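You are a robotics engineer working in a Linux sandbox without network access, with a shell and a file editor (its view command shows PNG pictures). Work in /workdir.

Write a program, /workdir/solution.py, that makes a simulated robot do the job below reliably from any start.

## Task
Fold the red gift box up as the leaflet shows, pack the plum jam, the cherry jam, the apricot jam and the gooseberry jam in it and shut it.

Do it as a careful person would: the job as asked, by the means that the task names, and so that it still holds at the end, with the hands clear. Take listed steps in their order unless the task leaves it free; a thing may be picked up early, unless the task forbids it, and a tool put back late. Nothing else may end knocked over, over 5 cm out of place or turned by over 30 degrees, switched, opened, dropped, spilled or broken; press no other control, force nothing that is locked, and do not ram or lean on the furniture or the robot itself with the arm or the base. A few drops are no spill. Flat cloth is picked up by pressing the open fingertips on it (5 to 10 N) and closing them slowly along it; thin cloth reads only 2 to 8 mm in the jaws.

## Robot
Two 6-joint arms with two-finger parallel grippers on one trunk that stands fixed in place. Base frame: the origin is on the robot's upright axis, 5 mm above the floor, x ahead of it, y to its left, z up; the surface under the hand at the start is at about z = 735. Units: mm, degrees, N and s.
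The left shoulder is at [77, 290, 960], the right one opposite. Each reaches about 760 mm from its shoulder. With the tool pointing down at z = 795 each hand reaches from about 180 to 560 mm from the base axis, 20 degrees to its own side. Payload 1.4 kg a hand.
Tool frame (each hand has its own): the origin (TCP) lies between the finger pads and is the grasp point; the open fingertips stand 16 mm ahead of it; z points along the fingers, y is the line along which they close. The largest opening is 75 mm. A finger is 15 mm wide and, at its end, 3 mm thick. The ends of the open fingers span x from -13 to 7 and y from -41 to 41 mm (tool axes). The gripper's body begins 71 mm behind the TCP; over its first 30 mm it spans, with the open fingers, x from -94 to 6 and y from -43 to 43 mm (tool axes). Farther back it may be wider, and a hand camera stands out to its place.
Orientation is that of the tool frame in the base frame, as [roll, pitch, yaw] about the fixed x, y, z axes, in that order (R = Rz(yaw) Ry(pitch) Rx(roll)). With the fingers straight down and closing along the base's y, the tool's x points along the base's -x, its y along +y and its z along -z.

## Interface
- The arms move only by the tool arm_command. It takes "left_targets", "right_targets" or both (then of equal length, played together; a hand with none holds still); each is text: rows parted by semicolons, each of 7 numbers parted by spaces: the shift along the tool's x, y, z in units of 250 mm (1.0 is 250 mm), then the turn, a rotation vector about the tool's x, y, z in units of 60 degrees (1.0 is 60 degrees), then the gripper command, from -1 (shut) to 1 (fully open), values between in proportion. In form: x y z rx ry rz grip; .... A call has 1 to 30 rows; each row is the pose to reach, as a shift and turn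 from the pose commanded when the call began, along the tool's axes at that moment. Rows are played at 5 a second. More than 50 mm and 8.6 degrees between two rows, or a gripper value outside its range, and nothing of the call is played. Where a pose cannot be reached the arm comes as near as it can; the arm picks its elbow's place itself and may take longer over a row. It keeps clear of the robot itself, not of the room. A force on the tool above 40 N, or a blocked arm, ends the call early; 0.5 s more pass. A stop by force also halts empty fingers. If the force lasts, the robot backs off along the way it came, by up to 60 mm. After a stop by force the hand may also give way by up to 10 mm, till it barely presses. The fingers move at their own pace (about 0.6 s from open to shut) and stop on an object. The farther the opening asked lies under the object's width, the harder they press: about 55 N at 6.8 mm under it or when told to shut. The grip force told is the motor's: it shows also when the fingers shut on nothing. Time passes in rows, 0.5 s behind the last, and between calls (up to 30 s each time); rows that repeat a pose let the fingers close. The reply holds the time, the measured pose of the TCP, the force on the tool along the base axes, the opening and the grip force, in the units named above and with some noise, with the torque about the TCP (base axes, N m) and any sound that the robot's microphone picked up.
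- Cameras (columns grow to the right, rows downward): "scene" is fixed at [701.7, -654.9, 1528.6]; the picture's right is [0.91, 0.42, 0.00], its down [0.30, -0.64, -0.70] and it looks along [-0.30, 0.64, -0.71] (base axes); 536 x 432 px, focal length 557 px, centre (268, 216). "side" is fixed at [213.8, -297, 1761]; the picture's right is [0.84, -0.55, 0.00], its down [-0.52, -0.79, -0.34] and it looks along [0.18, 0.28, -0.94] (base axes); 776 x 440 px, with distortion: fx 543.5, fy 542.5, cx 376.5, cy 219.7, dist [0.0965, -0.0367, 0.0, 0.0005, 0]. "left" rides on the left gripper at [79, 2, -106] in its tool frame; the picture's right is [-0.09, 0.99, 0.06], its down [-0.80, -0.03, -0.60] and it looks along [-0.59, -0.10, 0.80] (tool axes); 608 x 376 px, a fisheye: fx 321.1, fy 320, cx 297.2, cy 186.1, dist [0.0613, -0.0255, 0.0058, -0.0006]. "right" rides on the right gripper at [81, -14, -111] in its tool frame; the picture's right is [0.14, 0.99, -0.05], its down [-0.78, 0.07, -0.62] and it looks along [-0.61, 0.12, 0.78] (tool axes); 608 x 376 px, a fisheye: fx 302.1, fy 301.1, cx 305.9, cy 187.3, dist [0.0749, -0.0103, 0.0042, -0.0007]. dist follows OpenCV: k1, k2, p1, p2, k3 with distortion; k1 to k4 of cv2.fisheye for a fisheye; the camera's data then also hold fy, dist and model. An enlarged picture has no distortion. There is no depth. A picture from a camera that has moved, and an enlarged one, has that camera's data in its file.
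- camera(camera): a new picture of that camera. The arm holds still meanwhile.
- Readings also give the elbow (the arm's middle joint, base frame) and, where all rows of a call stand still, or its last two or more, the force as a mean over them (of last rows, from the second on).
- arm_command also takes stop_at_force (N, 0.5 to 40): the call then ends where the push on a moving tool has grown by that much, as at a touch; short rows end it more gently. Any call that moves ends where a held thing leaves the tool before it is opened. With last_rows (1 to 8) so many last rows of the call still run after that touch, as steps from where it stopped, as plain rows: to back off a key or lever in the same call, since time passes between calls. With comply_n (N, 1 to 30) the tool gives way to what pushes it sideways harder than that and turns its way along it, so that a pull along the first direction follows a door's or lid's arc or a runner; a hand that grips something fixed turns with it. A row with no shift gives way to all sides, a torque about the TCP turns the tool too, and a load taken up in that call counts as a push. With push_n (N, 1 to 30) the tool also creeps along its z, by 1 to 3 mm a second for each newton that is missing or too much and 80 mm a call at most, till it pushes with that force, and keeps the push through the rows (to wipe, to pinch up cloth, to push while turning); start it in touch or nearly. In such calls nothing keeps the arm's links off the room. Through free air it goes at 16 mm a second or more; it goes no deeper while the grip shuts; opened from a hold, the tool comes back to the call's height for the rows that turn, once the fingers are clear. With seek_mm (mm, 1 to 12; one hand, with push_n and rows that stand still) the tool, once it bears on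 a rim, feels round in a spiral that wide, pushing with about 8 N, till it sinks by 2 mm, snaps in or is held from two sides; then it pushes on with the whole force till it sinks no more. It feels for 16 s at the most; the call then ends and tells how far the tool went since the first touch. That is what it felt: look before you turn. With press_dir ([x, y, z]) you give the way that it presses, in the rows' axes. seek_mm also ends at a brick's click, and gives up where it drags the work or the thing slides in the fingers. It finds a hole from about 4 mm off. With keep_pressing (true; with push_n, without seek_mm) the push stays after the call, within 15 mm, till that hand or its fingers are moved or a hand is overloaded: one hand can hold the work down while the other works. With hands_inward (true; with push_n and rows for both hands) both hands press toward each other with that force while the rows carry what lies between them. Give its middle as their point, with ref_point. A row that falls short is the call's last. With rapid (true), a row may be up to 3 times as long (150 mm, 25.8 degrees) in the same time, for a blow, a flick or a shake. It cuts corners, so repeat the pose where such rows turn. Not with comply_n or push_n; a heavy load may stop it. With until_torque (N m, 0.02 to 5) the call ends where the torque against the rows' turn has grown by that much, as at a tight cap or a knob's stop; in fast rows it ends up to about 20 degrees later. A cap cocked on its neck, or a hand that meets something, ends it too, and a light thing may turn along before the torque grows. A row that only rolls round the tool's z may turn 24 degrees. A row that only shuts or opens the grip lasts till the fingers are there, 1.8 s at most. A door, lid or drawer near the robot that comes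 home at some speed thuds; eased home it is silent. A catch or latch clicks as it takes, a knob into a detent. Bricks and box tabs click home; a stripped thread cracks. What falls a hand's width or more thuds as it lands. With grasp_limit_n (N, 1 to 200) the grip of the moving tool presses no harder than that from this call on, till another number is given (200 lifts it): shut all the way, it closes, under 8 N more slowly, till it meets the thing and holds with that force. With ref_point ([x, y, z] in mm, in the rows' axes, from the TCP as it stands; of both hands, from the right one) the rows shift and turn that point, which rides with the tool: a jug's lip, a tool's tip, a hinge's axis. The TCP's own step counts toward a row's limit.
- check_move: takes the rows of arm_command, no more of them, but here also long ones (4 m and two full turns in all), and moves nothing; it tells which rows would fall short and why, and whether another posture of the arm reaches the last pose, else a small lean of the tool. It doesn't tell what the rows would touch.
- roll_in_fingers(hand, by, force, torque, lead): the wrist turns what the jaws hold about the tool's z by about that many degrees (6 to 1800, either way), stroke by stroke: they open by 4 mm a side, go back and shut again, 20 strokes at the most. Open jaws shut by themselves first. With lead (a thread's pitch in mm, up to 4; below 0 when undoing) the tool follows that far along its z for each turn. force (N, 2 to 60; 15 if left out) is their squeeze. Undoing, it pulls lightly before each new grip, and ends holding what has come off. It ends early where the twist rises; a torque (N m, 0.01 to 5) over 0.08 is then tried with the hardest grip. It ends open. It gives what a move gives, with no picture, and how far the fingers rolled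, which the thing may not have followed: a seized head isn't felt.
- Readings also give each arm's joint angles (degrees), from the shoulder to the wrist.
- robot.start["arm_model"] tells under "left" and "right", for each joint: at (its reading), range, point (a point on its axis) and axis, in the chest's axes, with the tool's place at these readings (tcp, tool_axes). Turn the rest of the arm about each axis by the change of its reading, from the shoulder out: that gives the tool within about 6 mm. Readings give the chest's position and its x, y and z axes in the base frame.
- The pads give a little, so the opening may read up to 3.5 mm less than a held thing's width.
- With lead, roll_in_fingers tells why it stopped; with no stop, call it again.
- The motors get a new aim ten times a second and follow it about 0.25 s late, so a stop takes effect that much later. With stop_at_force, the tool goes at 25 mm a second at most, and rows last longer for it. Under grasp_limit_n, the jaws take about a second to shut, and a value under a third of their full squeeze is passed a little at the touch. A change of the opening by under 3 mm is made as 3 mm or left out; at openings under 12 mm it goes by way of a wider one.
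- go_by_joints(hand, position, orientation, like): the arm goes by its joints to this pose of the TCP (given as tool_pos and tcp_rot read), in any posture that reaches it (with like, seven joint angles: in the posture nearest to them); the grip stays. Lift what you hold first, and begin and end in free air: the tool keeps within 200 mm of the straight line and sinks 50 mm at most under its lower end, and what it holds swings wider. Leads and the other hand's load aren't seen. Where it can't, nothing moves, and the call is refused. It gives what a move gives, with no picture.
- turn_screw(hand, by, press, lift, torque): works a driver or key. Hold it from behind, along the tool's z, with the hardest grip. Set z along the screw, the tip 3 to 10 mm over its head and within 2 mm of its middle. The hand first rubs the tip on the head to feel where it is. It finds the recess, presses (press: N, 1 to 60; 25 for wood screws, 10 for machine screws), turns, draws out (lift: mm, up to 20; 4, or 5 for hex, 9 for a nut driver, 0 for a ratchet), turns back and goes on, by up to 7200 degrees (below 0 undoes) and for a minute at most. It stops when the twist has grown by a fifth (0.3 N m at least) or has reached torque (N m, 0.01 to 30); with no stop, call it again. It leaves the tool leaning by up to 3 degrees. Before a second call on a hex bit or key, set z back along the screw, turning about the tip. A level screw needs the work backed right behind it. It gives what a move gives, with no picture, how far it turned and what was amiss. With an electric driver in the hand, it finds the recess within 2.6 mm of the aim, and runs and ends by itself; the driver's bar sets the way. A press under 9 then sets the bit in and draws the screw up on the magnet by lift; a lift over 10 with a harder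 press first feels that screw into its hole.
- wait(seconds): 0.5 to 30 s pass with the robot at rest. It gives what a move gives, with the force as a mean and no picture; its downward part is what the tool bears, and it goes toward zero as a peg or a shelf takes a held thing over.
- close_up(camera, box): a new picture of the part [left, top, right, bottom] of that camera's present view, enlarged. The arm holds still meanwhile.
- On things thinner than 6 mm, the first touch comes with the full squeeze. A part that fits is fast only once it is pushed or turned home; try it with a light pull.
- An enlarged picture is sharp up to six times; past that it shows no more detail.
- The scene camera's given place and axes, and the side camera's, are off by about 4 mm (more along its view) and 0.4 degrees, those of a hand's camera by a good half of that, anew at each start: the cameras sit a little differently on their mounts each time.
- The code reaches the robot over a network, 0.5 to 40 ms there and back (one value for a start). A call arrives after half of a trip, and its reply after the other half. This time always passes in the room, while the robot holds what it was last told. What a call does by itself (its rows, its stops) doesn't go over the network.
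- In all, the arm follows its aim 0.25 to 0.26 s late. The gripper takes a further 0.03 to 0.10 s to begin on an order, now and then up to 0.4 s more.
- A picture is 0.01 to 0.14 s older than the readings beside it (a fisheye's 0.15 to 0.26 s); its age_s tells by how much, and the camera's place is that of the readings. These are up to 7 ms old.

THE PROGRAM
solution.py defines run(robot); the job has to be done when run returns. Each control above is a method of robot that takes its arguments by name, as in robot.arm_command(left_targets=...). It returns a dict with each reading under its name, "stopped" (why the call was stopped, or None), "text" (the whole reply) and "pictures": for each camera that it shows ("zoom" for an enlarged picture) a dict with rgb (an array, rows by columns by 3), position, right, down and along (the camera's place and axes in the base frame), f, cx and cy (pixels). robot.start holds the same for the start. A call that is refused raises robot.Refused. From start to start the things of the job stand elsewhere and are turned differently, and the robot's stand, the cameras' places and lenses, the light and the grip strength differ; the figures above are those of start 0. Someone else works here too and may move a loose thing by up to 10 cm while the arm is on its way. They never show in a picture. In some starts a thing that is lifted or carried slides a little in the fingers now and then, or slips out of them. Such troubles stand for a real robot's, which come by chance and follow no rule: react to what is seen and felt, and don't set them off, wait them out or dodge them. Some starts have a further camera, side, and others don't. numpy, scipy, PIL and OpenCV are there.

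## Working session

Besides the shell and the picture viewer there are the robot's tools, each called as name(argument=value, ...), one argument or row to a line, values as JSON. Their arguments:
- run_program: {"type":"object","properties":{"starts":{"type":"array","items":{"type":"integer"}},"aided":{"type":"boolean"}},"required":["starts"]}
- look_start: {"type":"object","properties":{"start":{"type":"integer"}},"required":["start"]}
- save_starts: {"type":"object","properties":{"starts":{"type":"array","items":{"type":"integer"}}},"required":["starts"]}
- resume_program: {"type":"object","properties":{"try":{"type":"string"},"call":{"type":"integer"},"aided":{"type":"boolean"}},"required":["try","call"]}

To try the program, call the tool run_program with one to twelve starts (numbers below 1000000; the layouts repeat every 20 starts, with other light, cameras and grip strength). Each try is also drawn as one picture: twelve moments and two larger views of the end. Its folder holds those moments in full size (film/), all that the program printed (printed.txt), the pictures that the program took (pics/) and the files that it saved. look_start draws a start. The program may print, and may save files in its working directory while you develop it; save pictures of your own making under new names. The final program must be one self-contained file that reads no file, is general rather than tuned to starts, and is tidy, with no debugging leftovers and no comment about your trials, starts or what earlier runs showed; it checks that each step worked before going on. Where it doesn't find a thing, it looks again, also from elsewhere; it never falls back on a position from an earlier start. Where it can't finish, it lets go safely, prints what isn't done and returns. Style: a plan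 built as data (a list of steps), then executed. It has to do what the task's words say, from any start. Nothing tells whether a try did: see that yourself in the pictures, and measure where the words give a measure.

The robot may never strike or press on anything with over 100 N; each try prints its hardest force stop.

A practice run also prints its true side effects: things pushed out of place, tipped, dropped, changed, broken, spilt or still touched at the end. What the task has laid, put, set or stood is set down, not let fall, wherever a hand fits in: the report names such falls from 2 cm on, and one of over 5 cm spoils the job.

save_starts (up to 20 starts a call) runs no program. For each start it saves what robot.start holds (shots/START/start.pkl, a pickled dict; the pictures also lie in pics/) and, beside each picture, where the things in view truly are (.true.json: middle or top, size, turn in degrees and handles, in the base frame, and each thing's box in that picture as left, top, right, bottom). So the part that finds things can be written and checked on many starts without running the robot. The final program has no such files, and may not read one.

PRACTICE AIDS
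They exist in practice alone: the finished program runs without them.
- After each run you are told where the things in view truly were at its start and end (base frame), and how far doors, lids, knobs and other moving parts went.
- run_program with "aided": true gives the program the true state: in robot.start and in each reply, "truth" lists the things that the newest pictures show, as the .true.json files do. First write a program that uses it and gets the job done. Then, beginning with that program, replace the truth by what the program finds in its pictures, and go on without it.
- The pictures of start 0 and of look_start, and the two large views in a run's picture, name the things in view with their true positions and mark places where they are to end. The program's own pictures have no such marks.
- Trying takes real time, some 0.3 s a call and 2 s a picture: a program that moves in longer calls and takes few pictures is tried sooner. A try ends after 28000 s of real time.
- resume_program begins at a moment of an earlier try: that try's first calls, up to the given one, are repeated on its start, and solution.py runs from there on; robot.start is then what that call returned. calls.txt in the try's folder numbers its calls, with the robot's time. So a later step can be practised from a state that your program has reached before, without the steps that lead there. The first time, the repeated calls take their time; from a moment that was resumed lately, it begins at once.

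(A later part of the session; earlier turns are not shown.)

run_program(
  starts=[1,9,15,2,11,17,12,6],
  aided=true,
)

```text
start 1: the program ran to its end; ended at 1904 s after 1038 calls; force stops 1, the hardest at 40 N; side effects: none; picture: runs/070_start1/film.png
truly, at the start (base frame, mm): red gift box middle [309.0, -135.0, 738.0], turned -174.0 degrees; plum jam middle [514.0, -102.0, 764.0], turned -155.0 degrees; red gift box inside top [309.0, -137.0, 739.0], turned -174.0 degrees; cherry jam middle [527.0, -22.0, 764.0], turned 135.0 degrees; apricot jam middle [500.0, -177.0, 764.0], turned 175.0 degrees; gooseberry jam middle [527.0, 50.0, 764.0], turned -23.0 degrees; red gift box lid middle [331.0, -333.0, 738.0], turned to 0.0 degrees (shut 90.0, open 0.0); red gift box left lid wing middle [437.0, -325.0, 738.0], turned to 0.0 degrees (shut 90.0, open 0.0); red gift box back wall middle [320.0, -237.0, 738.0], turned to -0.0 degrees (shut 90.0, open 0.0); red gift box lid flap middle [341.0, -425.0, 738.0], turned to 0.0 degrees (shut 90.0, open 0.0); red gift box left back ear middle [437.0, -224.0, 738.0], turned to 0.0 degrees (shut 90.0, open 0.0); red gift box right lid wing middle [226.0, -348.0, 738.0], turned to 0.0 degrees (shut 90.0, open 0.0); red gift box right back ear middle [204.0, -249.0, 738.0], turned to 0.0 degrees (shut 90.0, open 0.0); red gift box left side middle [426.0, -123.0, 738.0], turned to 0.0 degrees (shut 90.0, open 0.0); red gift box right side middle [193.0, -148.0, 738.0], turned to 0.0 degrees (shut 90.0, open 0.0); jam board middle [526.0, -69.0, 741.0], turned -95.0 degrees
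truly, at the end (base frame, mm): red gift box middle [364.0, -22.0, 738.0], turned 174.0 degrees; plum jam middle [330.0, -51.0, 758.0], turned 166.0 degrees; red gift box inside top [363.0, -23.0, 739.0], turned 174.0 degrees; cherry jam middle [392.0, -55.0, 758.0], turned -116.0 degrees; apricot jam middle [328.0, 3.0, 758.0], turned -122.0 degrees; gooseberry jam middle [399.0, 5.0, 758.0], turned -51.0 degrees; red gift box back wall middle [355.0, -99.0, 764.0], turned to 87.5 degrees (shut 90.0, open 0.0); red gift box right back ear middle [293.0, -88.0, 764.0], turned to 89.5 degrees (shut 90.0, open 0.0); red gift box left back ear middle [418.0, -102.0, 763.0], turned to 89.5 degrees (shut 90.0, open 0.0); red gift box right front ear middle [310.0, 58.0, 764.0], turned to 89.6 degrees (shut 90.0, open 0.0); red gift box wall top middle [371.0, 51.0, 789.0], turned to 94.1 degrees (shut 90.0, open 0.0); red gift box front wall middle [372.0, 55.0, 764.0], turned to 89.5 degrees (shut 90.0, open 0.0); red gift box inner wall middle [371.0, 48.0, 763.0], turned to 85.1 degrees (shut 90.0, open 0.0); red gift box lid flap middle [371.0, 43.0, 768.0], turned to 87.4 degrees (shut 90.0, open 0.0)
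truly, parts that move: red gift box lid turns from 90 (shut) to 0 (open) degrees: 0 at the start, -0.2 to 92.2 on the way, 92.2 at the end; red gift box left lid wing turns from 90 (shut) to 0 (open) degrees: 0 at the start, 0 to 172 on the way, 98.5 at the end; red gift box back wall turns from 90 (shut) to 0 (open) degrees: -0 at the start, -0.3 to 90.8 on the way, 87.5 at the end; red gift box lid flap turns from 90 (shut) to 0 (open) degrees: 0 at the start, 0 to 110.2 on the way, 87.4 at the end; red gift box left back ear turns from 90 (shut) to 0 (open) degrees: 0 at the start, -13.3 to 172 on the way, 89.5 at the end; red gift box right lid wing turns from 90 (shut) to 0 (open) degrees: 0 at the start, 0 to 172 on the way, 98.5 at the end; red gift box right back ear turns from 90 (shut) to 0 (open) degrees: 0 at the start, -28.4 to 172 on the way, 89.5 at the end; red gift box left side turns from 90 (shut) to 0 (open) degrees: 0 at the start, 0 to 142.4 on the way, 90.1 at the end
True 17:25:15 1836s []

start 9: the program ran to its end; ended at 1101 s after 670 calls; force stops 0; side effects: none; picture: runs/070_start9/film.png
truly, at the start (base frame, mm): red gift box middle [355.0, -14.0, 748.0], turned 133.0 degrees; plum jam middle [538.0, -191.0, 776.0], turned -179.0 degrees; red gift box inside top [353.0, -16.0, 749.0], turned 133.0 degrees; cherry jam middle [535.0, -124.0, 776.0], turned 28.0 degrees; apricot jam middle [494.0, -259.0, 776.0], turned -74.0 degrees; gooseberry jam middle [559.0, -54.0, 776.0], turned -47.0 degrees; red gift box left lid wing middle [281.0, -231.0, 748.0], turned to 0.0 degrees (shut 90.0, open 0.0); red gift box left back ear middle [361.0, -169.0, 748.0], turned to 0.0 degrees (shut 90.0, open 0.0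); red gift box lid middle [210.0, -151.0, 748.0], turned to -0.0 degrees (shut 90.0, open 0.0); red gift box right side middle [274.0, 71.0, 748.0], turned to 0.0 degrees (shut 90.0, open 0.0); red gift box right back ear middle [200.0, 1.0, 748.0], turned to 0.0 degrees (shut 90.0, open 0.0); red gift box back wall middle [280.0, -85.0, 748.0], turned to -0.0 degrees (shut 90.0, open 0.0); red gift box lid flap middle [142.0, -215.0, 748.0], turned to 0.0 degrees (shut 90.0, open 0.0); red gift box left side middle [435.0, -100.0, 748.0], turned to -0.0 degrees (shut 90.0, open 0.0); red gift box right front ear middle [349.0, 141.0, 748.0], turned to -0.0 degrees (shut 90.0, open 0.0); red gift box front wall middle [429.0, 56.0, 748.0], turned to -0.0 degrees (shut 90.0, open 0.0)
truly, at the end (base frame, mm): red gift box middle [371.0, -15.0, 748.0], turned 147.0 degrees; plum jam middle [540.0, -191.0, 776.0], turned -180.0 degrees; red gift box inside top [370.0, -16.0, 749.0], turned 147.0 degrees; cherry jam middle [538.0, -124.0, 776.0], turned 27.0 degrees; apricot jam middle [495.0, -259.0, 776.0], turned -75.0 degrees; gooseberry jam middle [562.0, -55.0, 776.0], turned -48.0 degrees; red gift box lid flap middle [211.0, -259.0, 748.0], turned to 0.0 degrees (shut 90.0, open 0.0); red gift box left lid wing middle [349.0, -243.0, 748.0], turned to 0.0 degrees (shut 90.0, open 0.0); red gift box lid middle [262.0, -182.0, 748.0], turned to 0.0 degrees (shut 90.0, open 0.0); red gift box left back ear middle [413.0, -164.0, 748.0], turned to 0.1 degrees (shut 90.0, open 0.0); red gift box right front ear middle [329.0, 135.0, 748.0], turned to 0.0 degrees (shut 90.0, open 0.0); red gift box right lid wing middle [171.0, -126.0, 748.0], turned to 0.0 degrees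 (shut 90.0, open 0.0); red gift box back wall middle [315.0, -100.0, 748.0], turned to -0.0 degrees (shut 90.0, open 0.0); red gift box inner wall middle [458.0, 119.0, 748.0], turned to -0.0 degrees (shut 90.0, open 0.0); jam board middle [538.0, -164.0, 751.0], turned -108.0 degrees; red gift box wall top middle [443.0, 95.0, 748.0], turned to -0.0 degrees (shut 90.0, open 0.0)
truly, parts that move: red gift box left lid wing turns from 90 (shut) to 0 (open) degrees: 0 at the start, 0 to 0 on the way, 0 at the end; red gift box left back ear turns from 90 (shut) to 0 (open) degrees: 0 at the start, 0 to 0.1 on the way, 0.1 at the end; red gift box lid turns from 90 (shut) to 0 (open) degrees: -0 at the start, -0 to -0 on the way, 0 at the end; red gift box right side turns from 90 (shut) to 0 (open) degrees: 0 at the start, 0 to 0.1 on the way, 0.1 at the end; red gift box right back ear turns from 90 (shut) to 0 (open) degrees: 0 at the start, 0 to 0.1 on the way, 0.1 at the end; red gift box back wall turns from 90 (shut) to 0 (open) degrees: -0 at the start, -0 to -0 on the way, -0 at the end; red gift box lid flap turns from 90 (shut) to 0 (open) degrees: 0 at the start, 0 to 0 on the way, 0 at the end; red gift box left side turns from 90 (shut) to 0 (open) degrees: -0 at the start, -0 to 0.1 on the way, 0.1 at the end
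False 17:13:27 1106s ['FAILED 2 raise the left side\n']

start 15: the program ran to its end; ended at 1715 s after 915 calls; force stops 0; side effects: none; picture: runs/070_start15/film.png
truly, at the start (base frame, mm): red gift box middle [425.0, 3.0, 733.0], turned 177.0 degrees; plum jam middle [651.0, -5.0, 760.0], turned 67.0 degrees; red gift box inside top [425.0, 1.0, 735.0], turned 177.0 degrees; cherry jam middle [626.0, -93.0, 760.0], turned -158.0 degrees; apricot jam middle [653.0, 79.0, 760.0], turned 142.0 degrees; gooseberry jam middle [634.0, -163.0, 760.0], turned -135.0 degrees; red gift box right lid wing middle [307.0, -193.0, 733.0], turned to 0.0 degrees (shut 90.0, open 0.0); red gift box lid middle [414.0, -196.0, 733.0], turned to 0.0 degrees (shut 90.0, open 0.0); red gift box right front ear middle [314.0, 112.0, 733.0], turned to -0.0 degrees (shut 90.0, open 0.0); red gift box wall top middle [432.0, 134.0, 733.0], turned to -0.0 degrees (shut 90.0, open 0.0); red gift box inner wall middle [434.0, 162.0, 733.0], turned to -0.0 degrees (shut 90.0, open 0.0); red gift box front wall middle [431.0, 105.0, 733.0], turned to -0.0 degrees (shut 90.0, open 0.0); red gift box right back ear middle [302.0, -92.0, 733.0], turned to 0.0 degrees (shut 90.0, open 0.0); red gift box back wall middle [419.0, -99.0, 733.0], turned to -0.0 degrees (shut 90.0, open 0.0); red gift box lid flap middle [408.0, -288.0, 733.0], turned to 0.0 degrees (shut 90.0, open 0.0); red gift box right side middle [308.0, 9.0, 733.0], turned to 0.0 degrees (shut 90.0, open 0.0)
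truly, at the end (base frame, mm): red gift box middle [352.0, -19.0, 733.0], turned 168.0 degrees; plum jam middle [651.0, -5.0, 760.0], turned 67.0 degrees; red gift box inside top [352.0, -21.0, 735.0], turned 168.0 degrees; cherry jam middle [626.0, -93.0, 760.0], turned -158.0 degrees; apricot jam middle [653.0, 79.0, 760.0], turned 142.0 degrees; gooseberry jam middle [634.0, -163.0, 760.0], turned -135.0 degrees; red gift box lid flap middle [307.0, -226.0, 893.0], turned to 16.5 degrees (shut 90.0, open 0.0); red gift box lid middle [317.0, -179.0, 815.0], turned to 26.7 degrees (shut 90.0, open 0.0); red gift box left lid wing middle [413.0, -187.0, 828.0], turned to 63.7 degrees (shut 90.0, open 0.0); red gift box right lid wing middle [213.0, -158.0, 818.0], turned to 0.1 degrees (shut 90.0, open 0.0); red gift box back wall middle [331.0, -116.0, 745.0], turned to 27.7 degrees (shut 90.0, open 0.0); red gift box left back ear middle [399.0, -100.0, 759.0], turned to 98.2 degrees (shut 90.0, open 0.0); red gift box right back ear middle [275.0, -73.0, 759.0], turned to 98.4 degrees (shut 90.0, open 0.0); red gift box right front ear middle [307.0, 66.0, 759.0], turned to 89.6 degrees (shut 90.0, open 0.0); red gift box wall top middle [368.0, 53.0, 784.0], turned to 88.7 degrees (shut 90.0, open 0.0); red gift box front wall middle [368.0, 56.0, 759.0], turned to 89.4 degrees (shut 90.0, open 0.0)
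truly, parts that move: red gift box right lid wing turns from 90 (shut) to 0 (open) degrees: 0 at the start, 0 to 0.1 on the way, 0.1 at the end; red gift box lid turns from 90 (shut) to 0 (open) degrees: 0 at the start, -0.2 to 66.5 on the way, 26.7 at the end; red gift box right front ear turns from 90 (shut) to 0 (open) degrees: -0 at the start, -20.3 to 140 on the way, 89.6 at the end; red gift box wall top turns from 90 (shut) to 0 (open) degrees: -0 at the start, -0.2 to 89.8 on the way, 88.7 at the end; red gift box inner wall turns from 90 (shut) to 0 (open) degrees: -0 at the start, -0 to 122.9 on the way, 90.5 at the end; red gift box front wall turns from 90 (shut) to 0 (open) degrees: -0 at the start, -4.9 to 91.3 on the way, 89.4 at the end; red gift box right back ear turns from 90 (shut) to 0 (open) degrees: 0 at the start, -20.6 to 172 on the way, 98.4 at the end; red gift box back wall turns from 90 (shut) to 0 (open) degrees: -0 at the start, -0.7 to 45.7 on the way, 27.7 at the end
False 17:21:47 1606s ['FAILED 13 fold the left wing in\n']

start 2: the program ran to its end; ended at 1714 s after 929 calls; force stops 0; side effects: none; picture: runs/070_start2/film.png
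truly, at the start (base frame, mm): red gift box middle [430.0, -27.0, 746.0], turned 171.0 degrees; plum jam middle [665.0, 123.0, 774.0], turned -128.0 degrees; red gift box inside top [430.0, -28.0, 748.0], turned 171.0 degrees; cherry jam middle [643.0, 38.0, 774.0], turned 130.0 degrees; apricot jam middle [658.0, -33.0, 774.0], turned -27.0 degrees; gooseberry jam middle [662.0, -141.0, 774.0], turned 88.0 degrees; red gift box right back ear middle [299.0, -109.0, 746.0], turned to 0.0 degrees (shut 90.0, open 0.0); red gift box right lid wing middle [293.0, -210.0, 746.0], turned to 0.0 degrees (shut 90.0, open 0.0); red gift box right front ear middle [331.0, 93.0, 746.0], turned to -0.0 degrees (shut 90.0, open 0.0); red gift box back wall middle [414.0, -128.0, 746.0], turned to -0.0 degrees (shut 90.0, open 0.0); red gift box lid middle [399.0, -224.0, 746.0], turned to 0.0 degrees (shut 90.0, open 0.0); red gift box right side middle [314.0, -9.0, 746.0], turned to 0.0 degrees (shut 90.0, open 0.0); red gift box inner wall middle [455.0, 131.0, 746.0], turned to -0.0 degrees (shut 90.0, open 0.0); red gift box wall top middle [451.0, 103.0, 746.0], turned to -0.0 degrees (shut 90.0, open 0.0); red gift box front wall middle [446.0, 74.0, 746.0], turned to -0.0 degrees (shut 90.0, open 0.0); red gift box lid flap middle [385.0, -315.0, 746.0], turned to 0.0 degrees (shut 90.0, open 0.0)
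truly, at the end (base frame, mm): red gift box middle [369.0, 2.0, 746.0], turned 172.0 degrees; plum jam middle [335.0, -19.0, 769.0], turned 138.0 degrees; red gift box inside top [369.0, 0.0, 748.0], turned 172.0 degrees; cherry jam middle [396.0, -28.0, 768.0], turned -27.0 degrees; apricot jam middle [542.0, -30.0, 765.0], turned -25.0 degrees; gooseberry jam middle [662.0, -141.0, 774.0], turned 88.0 degrees; red gift box lid flap middle [347.0, -162.0, 927.0], turned to 54.4 degrees (shut 90.0, open 0.0); red gift box lid middle [350.0, -143.0, 844.0], turned to 24.9 degrees (shut 90.0, open 0.0); red gift box right lid wing middle [269.0, -115.0, 855.0], turned to 99.1 degrees (shut 90.0, open 0.0); red gift box left lid wing middle [435.0, -138.0, 855.0], turned to 99.2 degrees (shut 90.0, open 0.0); red gift box back wall middle [357.0, -93.0, 763.0], turned to 40.0 degrees (shut 90.0, open 0.0); red gift box right front ear middle [317.0, 83.0, 772.0], turned to 89.6 degrees (shut 90.0, open 0.0); red gift box wall top middle [379.0, 75.0, 797.0], turned to 89.1 degrees (shut 90.0, open 0.0); red gift box front wall middle [380.0, 78.0, 772.0], turned to 89.4 degrees (shut 90.0, open 0.0); red gift box inner wall middle [379.0, 71.0, 772.0], turned to 90.1 degrees (shut 90.0, open 0.0); red gift box right back ear middle [297.0, -58.0, 772.0], turned to 98.5 degrees (shut 90.0, open 0.0)
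truly, parts that move: red gift box right back ear turns from 90 (shut) to 0 (open) degrees: 0 at the start, -12.6 to 172 on the way, 98.5 at the end; red gift box right lid wing turns from 90 (shut) to 0 (open) degrees: 0 at the start, 0 to 172 on the way, 99.1 at the end; red gift box right front ear turns from 90 (shut) to 0 (open) degrees: -0 at the start, -12.6 to 135.9 on the way, 89.6 at the end; red gift box back wall turns from 90 (shut) to 0 (open) degrees: -0 at the start, -0.5 to 45.9 on the way, 40 at the end; red gift box lid turns from 90 (shut) to 0 (open) degrees: 0 at the start, -0.1 to 49.3 on the way, 24.9 at the end; red gift box right side turns from 90 (shut) to 0 (open) degrees: 0 at the start, 0 to 142 on the way, 89.3 at the end; red gift box inner wall turns from 90 (shut) to 0 (open) degrees: -0 at the start, -0.1 to 122.5 on the way, 90.1 at the end; red gift box wall top turns from 90 (shut) to 0 (open) degrees: -0 at the start, -0.3 to 90.6 on the way, 89.1 at the end
False 17:20:51 1570s ['FAILED 18 pack the apricot jam\n']

start 11: the program ran to its end; ended at 512 s after 322 calls; force stops 0; side effects: none; picture: runs/070_start11/film.png
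truly, at the start (base frame, mm): red gift box middle [284.0, -33.0, 735.0], turned -166.0 degrees; plum jam middle [500.0, -18.0, 762.0], turned 23.0 degrees; red gift box inside top [284.0, -34.0, 736.0], turned -166.0 degrees; cherry jam middle [505.0, -108.0, 762.0], turned -53.0 degrees; apricot jam middle [508.0, 47.0, 762.0], turned 50.0 degrees; gooseberry jam middle [491.0, 129.0, 762.0], turned -149.0 degrees; red gift box lid middle [333.0, -226.0, 735.0], turned to 0.0 degrees (shut 90.0, open 0.0); red gift box back wall middle [309.0, -132.0, 735.0], turned to -0.0 degrees (shut 90.0, open 0.0); red gift box left lid wing middle [437.0, -202.0, 735.0], turned to 0.0 degrees (shut 90.0, open 0.0); red gift box left back ear middle [422.0, -102.0, 735.0], turned to 0.0 degrees (shut 90.0, open 0.0); red gift box lid flap middle [356.0, -315.0, 735.0], turned to 0.0 degrees (shut 90.0, open 0.0); red gift box inner wall middle [244.0, 122.0, 735.0], turned to -0.0 degrees (shut 90.0, open 0.0); red gift box right lid wing middle [231.0, -255.0, 735.0], turned to 0.0 degrees (shut 90.0, open 0.0); red gift box wall top middle [251.0, 94.0, 735.0], turned to -0.0 degrees (shut 90.0, open 0.0); red gift box right back ear middle [196.0, -160.0, 735.0], turned to 0.0 degrees (shut 90.0, open 0.0); red gift box left front ear middle [372.0, 96.0, 735.0], turned to -0.0 degrees (shut 90.0, open 0.0)
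truly, at the end (base frame, mm): red gift box middle [283.0, -23.0, 735.0], turned -173.0 degrees; plum jam middle [500.0, -18.0, 762.0], turned 23.0 degrees; red gift box inside top [283.0, -25.0, 736.0], turned -173.0 degrees; cherry jam middle [505.0, -108.0, 762.0], turned -53.0 degrees; apricot jam middle [508.0, 47.0, 762.0], turned 50.0 degrees; gooseberry jam middle [491.0, 129.0, 762.0], turned -149.0 degrees; red gift box lid flap middle [318.0, -313.0, 735.0], turned to 0.0 degrees (shut 90.0, open 0.0); red gift box lid middle [307.0, -221.0, 735.0], turned to 0.0 degrees (shut 90.0, open 0.0); red gift box right lid wing middle [202.0, -237.0, 735.0], turned to 0.0 degrees (shut 90.0, open 0.0); red gift box left lid wing middle [413.0, -211.0, 735.0], turned to 1.1 degrees (shut 90.0, open 0.0); red gift box inner wall middle [264.0, 135.0, 735.0], turned to -0.0 degrees (shut 90.0, open 0.0); red gift box back wall middle [295.0, -125.0, 735.0], turned to -0.0 degrees (shut 90.0, open 0.0); red gift box right back ear middle [179.0, -138.0, 735.0], turned to 0.0 degrees (shut 90.0, open 0.0); red gift box wall top middle [267.0, 107.0, 735.0], turned to -0.0 degrees (shut 90.0, open 0.0); red gift box left back ear middle [408.0, -111.0, 747.0], turned to 0.3 degrees (shut 90.0, open 0.0); red gift box left front ear middle [383.0, 92.0, 747.0], turned to 0.1 degrees (shut 90.0, open 0.0)
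truly, parts that move: red gift box lid turns from 90 (shut) to 0 (open) degrees: 0 at the start, -0.1 to 0 on the way, 0 at the end; red gift box back wall turns from 90 (shut) to 0 (open) degrees: -0 at the start, -0 to 1.3 on the way, -0 at the end; red gift box left lid wing turns from 90 (shut) to 0 (open) degrees: 0 at the start, 0 to 1.1 on the way, 1.1 at the end; red gift box left back ear turns from 90 (shut) to 0 (open) degrees: 0 at the start, 0 to 0.3 on the way, 0.3 at the end; red gift box lid flap turns from 90 (shut) to 0 (open) degrees: 0 at the start, 0 to 0 on the way, 0 at the end; red gift box inner wall turns from 90 (shut) to 0 (open) degrees: -0 at the start, -0 to -0 on the way, -0 at the end; red gift box right lid wing turns from 90 (shut) to 0 (open) degrees: 0 at the start, 0 to 0 on the way, 0 at the end; red gift box wall top turns from 90 (shut) to 0 (open) degrees: -0 at the start, -0 to -0 on the way, -0 at the end
False 17:02:13 453s ['FAILED 2 raise the left side\n']

start 17: the program ran to its end; ended at 1530 s after 820 calls; force stops 0; side effects: none; picture: runs/070_start17/film.png
truly, at the start (base frame, mm): red gift box middle [267.0, -5.0, 747.0], turned 175.0 degrees; plum jam middle [469.0, -108.0, 775.0], turned -30.0 degrees; red gift box inside top [267.0, -7.0, 749.0], turned 175.0 degrees; cherry jam middle [484.0, -193.0, 775.0], turned 9.0 degrees; apricot jam middle [485.0, -245.0, 775.0], turned 151.0 degrees; gooseberry jam middle [509.0, -343.0, 775.0], turned -170.0 degrees; red gift box left lid wing middle [356.0, -216.0, 747.0], turned to 0.0 degrees (shut 90.0, open 0.0); red gift box lid middle [250.0, -204.0, 747.0], turned to 0.0 degrees (shut 90.0, open 0.0); red gift box lid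 flap middle [243.0, -296.0, 747.0], turned to 0.0 degrees (shut 90.0, open 0.0); red gift box back wall middle [258.0, -107.0, 747.0], turned to -0.0 degrees (shut 90.0, open 0.0); red gift box front wall middle [275.0, 97.0, 747.0], turned to -0.0 degrees (shut 90.0, open 0.0); red gift box left side middle [383.0, -15.0, 747.0], turned to 0.0 degrees (shut 90.0, open 0.0); red gift box right side middle [150.0, 4.0, 747.0], turned to 0.0 degrees (shut 90.0, open 0.0); red gift box wall top middle [277.0, 125.0, 747.0], turned to -0.0 degrees (shut 90.0, open 0.0); red gift box left back ear middle [375.0, -116.0, 747.0], turned to 0.0 degrees (shut 90.0, open 0.0); red gift box right back ear middle [142.0, -97.0, 747.0], turned to 0.0 degrees (shut 90.0, open 0.0)
truly, at the end (base frame, mm): red gift box middle [340.0, 59.0, 747.0], turned 169.0 degrees; plum jam middle [480.0, -107.0, 775.0], turned -31.0 degrees; red gift box inside top [340.0, 57.0, 749.0], turned 169.0 degrees; cherry jam middle [484.0, -193.0, 775.0], turned 9.0 degrees; apricot jam middle [485.0, -245.0, 775.0], turned 151.0 degrees; gooseberry jam middle [509.0, -343.0, 775.0], turned -170.0 degrees; red gift box lid flap middle [292.0, -187.0, 858.0], turned to 15.8 degrees (shut 90.0, open 0.0); red gift box right front ear middle [293.0, 142.0, 773.0], turned to 89.6 degrees (shut 90.0, open 0.0); red gift box wall top middle [354.0, 131.0, 798.0], turned to 92.5 degrees (shut 90.0, open 0.0); red gift box left lid wing middle [401.0, -131.0, 811.0], turned to 64.5 degrees (shut 90.0, open 0.0); red gift box lid middle [305.0, -121.0, 796.0], turned to 35.4 degrees (shut 90.0, open 0.0); red gift box front wall middle [355.0, 134.0, 773.0], turned to 89.4 degrees (shut 90.0, open 0.0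); red gift box inner wall middle [354.0, 127.0, 773.0], turned to 86.7 degrees (shut 90.0, open 0.0); jam board middle [494.0, -210.0, 750.0], turned 102.0 degrees; red gift box right lid wing middle [200.0, -103.0, 798.0], turned to 0.1 degrees (shut 90.0, open 0.0); red gift box left front ear middle [416.0, 119.0, 773.0], turned to 89.6 degrees (shut 90.0, open 0.0)
truly, parts that move: red gift box left lid wing turns from 90 (shut) to 0 (open) degrees: 0 at the start, 0 to 113.7 on the way, 64.5 at the end; red gift box lid turns from 90 (shut) to 0 (open) degrees: 0 at the start, 0 to 78.3 on the way, 35.4 at the end; red gift box lid flap turns from 90 (shut) to 0 (open) degrees: 0 at the start, 0 to 49.1 on the way, 15.8 at the end; red gift box back wall turns from 90 (shut) to 0 (open) degrees: -0 at the start, -1.2 to 46.1 on the way, 3.8 at the end; red gift box front wall turns from 90 (shut) to 0 (open) degrees: -0 at the start, -1.4 to 91.5 on the way, 89.4 at the end; red gift box left side turns from 90 (shut) to 0 (open) degrees: 0 at the start, 0 to 143.1 on the way, 89.7 at the end; red gift box right side turns from 90 (shut) to 0 (open) degrees: 0 at the start, 0 to 148.1 on the way, 89.7 at the end; red gift box wall top turns from 90 (shut) to 0 (open) degrees: -0 at the start, -0.2 to 93.9 on the way, 92.5 at the end
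False 17:19:01 1459s ['FAILED 13 fold the left wing in\n']

start 12: the program ran to its end; ended at 424 s after 266 calls; force stops 0; side effects: none; picture: runs/070_start12/film.png
truly, at the start (base frame, mm): red gift box middle [312.0, -80.0, 744.0], turned 164.0 degrees; plum jam middle [515.0, 226.0, 770.0], turned 143.0 degrees; red gift box inside top [312.0, -82.0, 746.0], turned 164.0 degrees; cherry jam middle [502.0, 5.0, 770.0], turned 158.0 degrees; apricot jam middle [504.0, -70.0, 770.0], turned -103.0 degrees; gooseberry jam middle [518.0, 103.0, 770.0], turned 71.0 degrees; red gift box back wall middle [285.0, -179.0, 744.0], turned to -0.0 degrees (shut 90.0, open 0.0); red gift box inner wall middle [355.0, 74.0, 744.0], turned to -0.0 degrees (shut 90.0, open 0.0); red gift box left side middle [425.0, -112.0, 744.0], turned to 0.0 degrees (shut 90.0, open 0.0); red gift box right side middle [199.0, -48.0, 744.0], turned to 0.0 degrees (shut 90.0, open 0.0); red gift box front wall middle [340.0, 18.0, 744.0], turned to -0.0 degrees (shut 90.0, open 0.0); red gift box left back ear middle [397.0, -210.0, 744.0], turned to 0.0 degrees (shut 90.0, open 0.0); red gift box wall top middle [348.0, 46.0, 744.0], turned to -0.0 degrees (shut 90.0, open 0.0); red gift box right back ear middle [172.0, -146.0, 744.0], turned to 0.0 degrees (shut 90.0, open 0.0); red gift box left front ear middle [453.0, -13.0, 744.0], turned to -0.0 degrees (shut 90.0, open 0.0); red gift box lid middle [258.0, -272.0, 744.0], turned to -0.0 degrees (shut 90.0, open 0.0)
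truly, at the end (base frame, mm): red gift box middle [296.0, -69.0, 744.0], turned 164.0 degrees; plum jam middle [515.0, 226.0, 770.0], turned 143.0 degrees; red gift box inside top [295.0, -71.0, 746.0], turned 164.0 degrees; cherry jam middle [502.0, 5.0, 770.0], turned 158.0 degrees; apricot jam middle [504.0, -70.0, 770.0], turned -103.0 degrees; gooseberry jam middle [518.0, 103.0, 770.0], turned 71.0 degrees; red gift box lid flap middle [214.0, -349.0, 744.0], turned to 0.0 degrees (shut 90.0, open 0.0); red gift box left lid wing middle [341.0, -293.0, 744.0], turned to 0.9 degrees (shut 90.0, open 0.0); red gift box lid middle [240.0, -260.0, 744.0], turned to -0.0 degrees (shut 90.0, open 0.0); red gift box left back ear middle [379.0, -200.0, 748.0], turned to 0.8 degrees (shut 90.0, open 0.0); red gift box right lid wing middle [137.0, -233.0, 744.0], turned to -0.0 degrees (shut 90.0, open 0.0); red gift box back wall middle [267.0, -167.0, 744.0], turned to 0.0 degrees (shut 90.0, open 0.0); red gift box right back ear middle [155.0, -134.0, 744.0], turned to 0.0 degrees (shut 90.0, open 0.0); red gift box left side middle [408.0, -102.0, 747.0], turned to 7.1 degrees (shut 90.0, open 0.0); red gift box inner wall middle [341.0, 84.0, 744.0], turned to -0.0 degrees (shut 90.0, open 0.0); red gift box wall top middle [333.0, 57.0, 744.0], turned to -0.0 degrees (shut 90.0, open 0.0)
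truly, parts that move: red gift box back wall turns from 90 (shut) to 0 (open) degrees: -0 at the start, -0 to 1.7 on the way, 0 at the end; red gift box inner wall turns from 90 (shut) to 0 (open) degrees: -0 at the start, -0 to -0 on the way, -0 at the end; red gift box left side turns from 90 (shut) to 0 (open) degrees: 0 at the start, -0.1 to 42.7 on the way, 7.1 at the end; red gift box right side turns from 90 (shut) to 0 (open) degrees: 0 at the start, 0 to 0.1 on the way, 0.1 at the end; red gift box front wall turns from 90 (shut) to 0 (open) degrees: -0 at the start, -0 to 0.3 on the way, 0.2 at the end; red gift box left back ear turns from 90 (shut) to 0 (open) degrees: 0 at the start, 0 to 0.9 on the way, 0.8 at the end; red gift box wall top turns from 90 (shut) to 0 (open) degrees: -0 at the start, -0 to -0 on the way, -0 at the end; red gift box right back ear turns from 90 (shut) to 0 (open) degrees: 0 at the start, 0 to 0.1 on the way, 0 at the end
False 17:00:49 345s ['FAILED 2 raise the left side\n']

start 6: the program ran to its end; ended at 483 s after 305 calls; force stops 0; side effects: none; picture: runs/070_start6/film.png
truly, at the start (base frame, mm): red gift box middle [398.0, -44.0, 736.0], turned -175.0 degrees; plum jam middle [649.0, -51.0, 763.0], turned 121.0 degrees; red gift box inside top [398.0, -46.0, 737.0], turned -175.0 degrees; cherry jam middle [618.0, -156.0, 763.0], turned 19.0 degrees; apricot jam middle [601.0, -302.0, 763.0], turned 127.0 degrees; gooseberry jam middle [616.0, -222.0, 763.0], turned 8.0 degrees; red gift box right front ear middle [272.0, 48.0, 736.0], turned to -0.0 degrees (shut 90.0, open 0.0); red gift box wall top middle [386.0, 87.0, 736.0], turned to -0.0 degrees (shut 90.0, open 0.0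); red gift box inner wall middle [384.0, 115.0, 736.0], turned to -0.0 degrees (shut 90.0, open 0.0); red gift box front wall middle [389.0, 58.0, 736.0], turned to -0.0 degrees (shut 90.0, open 0.0); red gift box right lid wing middle [309.0, -255.0, 736.0], turned to 0.0 degrees (shut 90.0, open 0.0); red gift box right side middle [281.0, -54.0, 736.0], turned to 0.0 degrees (shut 90.0, open 0.0); red gift box lid flap middle [422.0, -335.0, 736.0], turned to 0.0 degrees (shut 90.0, open 0.0); red gift box lid middle [415.0, -242.0, 736.0], turned to 0.0 degrees (shut 90.0, open 0.0); red gift box left front ear middle [505.0, 68.0, 736.0], turned to -0.0 degrees (shut 90.0, open 0.0); red gift box right back ear middle [290.0, -155.0, 736.0], turned to 0.0 degrees (shut 90.0, open 0.0)
truly, at the end (base frame, mm): red gift box middle [334.0, -9.0, 736.0], turned 176.0 degrees; plum jam middle [649.0, -51.0, 763.0], turned 121.0 degrees; red gift box inside top [334.0, -11.0, 738.0], turned 176.0 degrees; cherry jam middle [618.0, -156.0, 763.0], turned 19.0 degrees; apricot jam middle [601.0, -302.0, 763.0], turned 127.0 degrees; gooseberry jam middle [616.0, -222.0, 763.0], turned 8.0 degrees; red gift box lid flap middle [313.0, -300.0, 736.0], turned to 0.1 degrees (shut 90.0, open 0.0); red gift box lid middle [320.0, -208.0, 736.0], turned to -0.1 degrees (shut 90.0, open 0.0); red gift box right lid wing middle [213.0, -203.0, 736.0], turned to -0.0 degrees (shut 90.0, open 0.0); red gift box left lid wing middle [426.0, -219.0, 736.0], turned to 1.1 degrees (shut 90.0, open 0.0); red gift box inner wall middle [345.0, 150.0, 736.0], turned to -0.0 degrees (shut 90.0, open 0.0); red gift box wall top middle [343.0, 122.0, 736.0], turned to -0.1 degrees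 (shut 90.0, open 0.0); red gift box back wall middle [327.0, -111.0, 736.0], turned to 0.1 degrees (shut 90.0, open 0.0); red gift box right front ear middle [225.0, 101.0, 736.0], turned to 0.0 degrees (shut 90.0, open 0.0); red gift box front wall middle [341.0, 93.0, 736.0], turned to 0.2 degrees (shut 90.0, open 0.0); red gift box left back ear middle [440.0, -119.0, 749.0], turned to 0.5 degrees (shut 90.0, open 0.0)
truly, parts that move: red gift box right front ear turns from 90 (shut) to 0 (open) degrees: -0 at the start, -0 to 0.1 on the way, 0 at the end; red gift box wall top turns from 90 (shut) to 0 (open) degrees: -0 at the start, -0.1 to -0 on the way, -0.1 at the end; red gift box inner wall turns from 90 (shut) to 0 (open) degrees: -0 at the start, -0.1 to -0 on the way, -0 at the end; red gift box front wall turns from 90 (shut) to 0 (open) degrees: -0 at the start, -0 to 0.4 on the way, 0.2 at the end; red gift box right lid wing turns from 90 (shut) to 0 (open) degrees: 0 at the start, 0 to 0 on the way, -0 at the end; red gift box right side turns from 90 (shut) to 0 (open) degrees: 0 at the start, -0.1 to 0.1 on the way, -0 at the end; red gift box lid flap turns from 90 (shut) to 0 (open) degrees: 0 at the start, 0 to 0.1 on the way, 0.1 at the end; red gift box lid turns from 90 (shut) to 0 (open) degrees: 0 at the start, -0.1 to 0.6 on the way, -0.1 at the end
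False 17:01:41 398s ['FAILED 2 raise the left side\n']
```

```bash
cd /workdir && ls && ls src dev && wc -l src/*.py && cat mk.sh
```

```text
__pycache__
dev
m.png
m1.png
m2.png
mk.sh
mm.py
mont.py
pics
runs
shots
solution.py
src
start0
tr.py
dev:
an0.py
an1.py
an10.py
an11.py
an12.py
an13.py
an14.py
an15.py
an16.py
an17.py
an18.py
an19.py
an2.py
an20.py
an21.py
an22.py
an23.py
an24.py
an25.py
an26.py
an27.py
an28.py
an29.py
an3.py
an30.py
an31.py
an32.py
an33.py
an34.py
an35.py
an36.py
an37.py
an4.py
an5.py
an6.py
an7.py
an8.py
an9.py
cm.pkl
da.sh
dryall.py
e1.py
e2.py
e3.py
e4.py
e5.py
e6.py
env.py
env2.py
harness.py
lib0.py
lib1.py
old_clamp.py
old_heel.py
old_pinch.py
old_ridge.py
old_twohand.py
poses.pkl
src_ctx5
vis0.py
viz.py
x1.py
x2.py
x3.py
x4.py
x5.py
x6.py
x7.py
xt.py

src:
a_geom.py
b_vision.py
c_motion.py
d_watch.py
e_work.py
f_fold.py
g_pack.py
y_plan.py
  362 src/a_geom.py
  269 src/b_vision.py
  286 src/c_motion.py
   58 src/d_watch.py
  159 src/e_work.py
  244 src/f_fold.py
  128 src/g_pack.py
   52 src/y_plan.py
 1558 total
if [ -z "$1" ]; then cat src/*.py > solution.py; else cat src/[a-y]_*.py dev/harness.py dev/$1.py > solution.py; fi
python3 -m py_compile solution.py
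```

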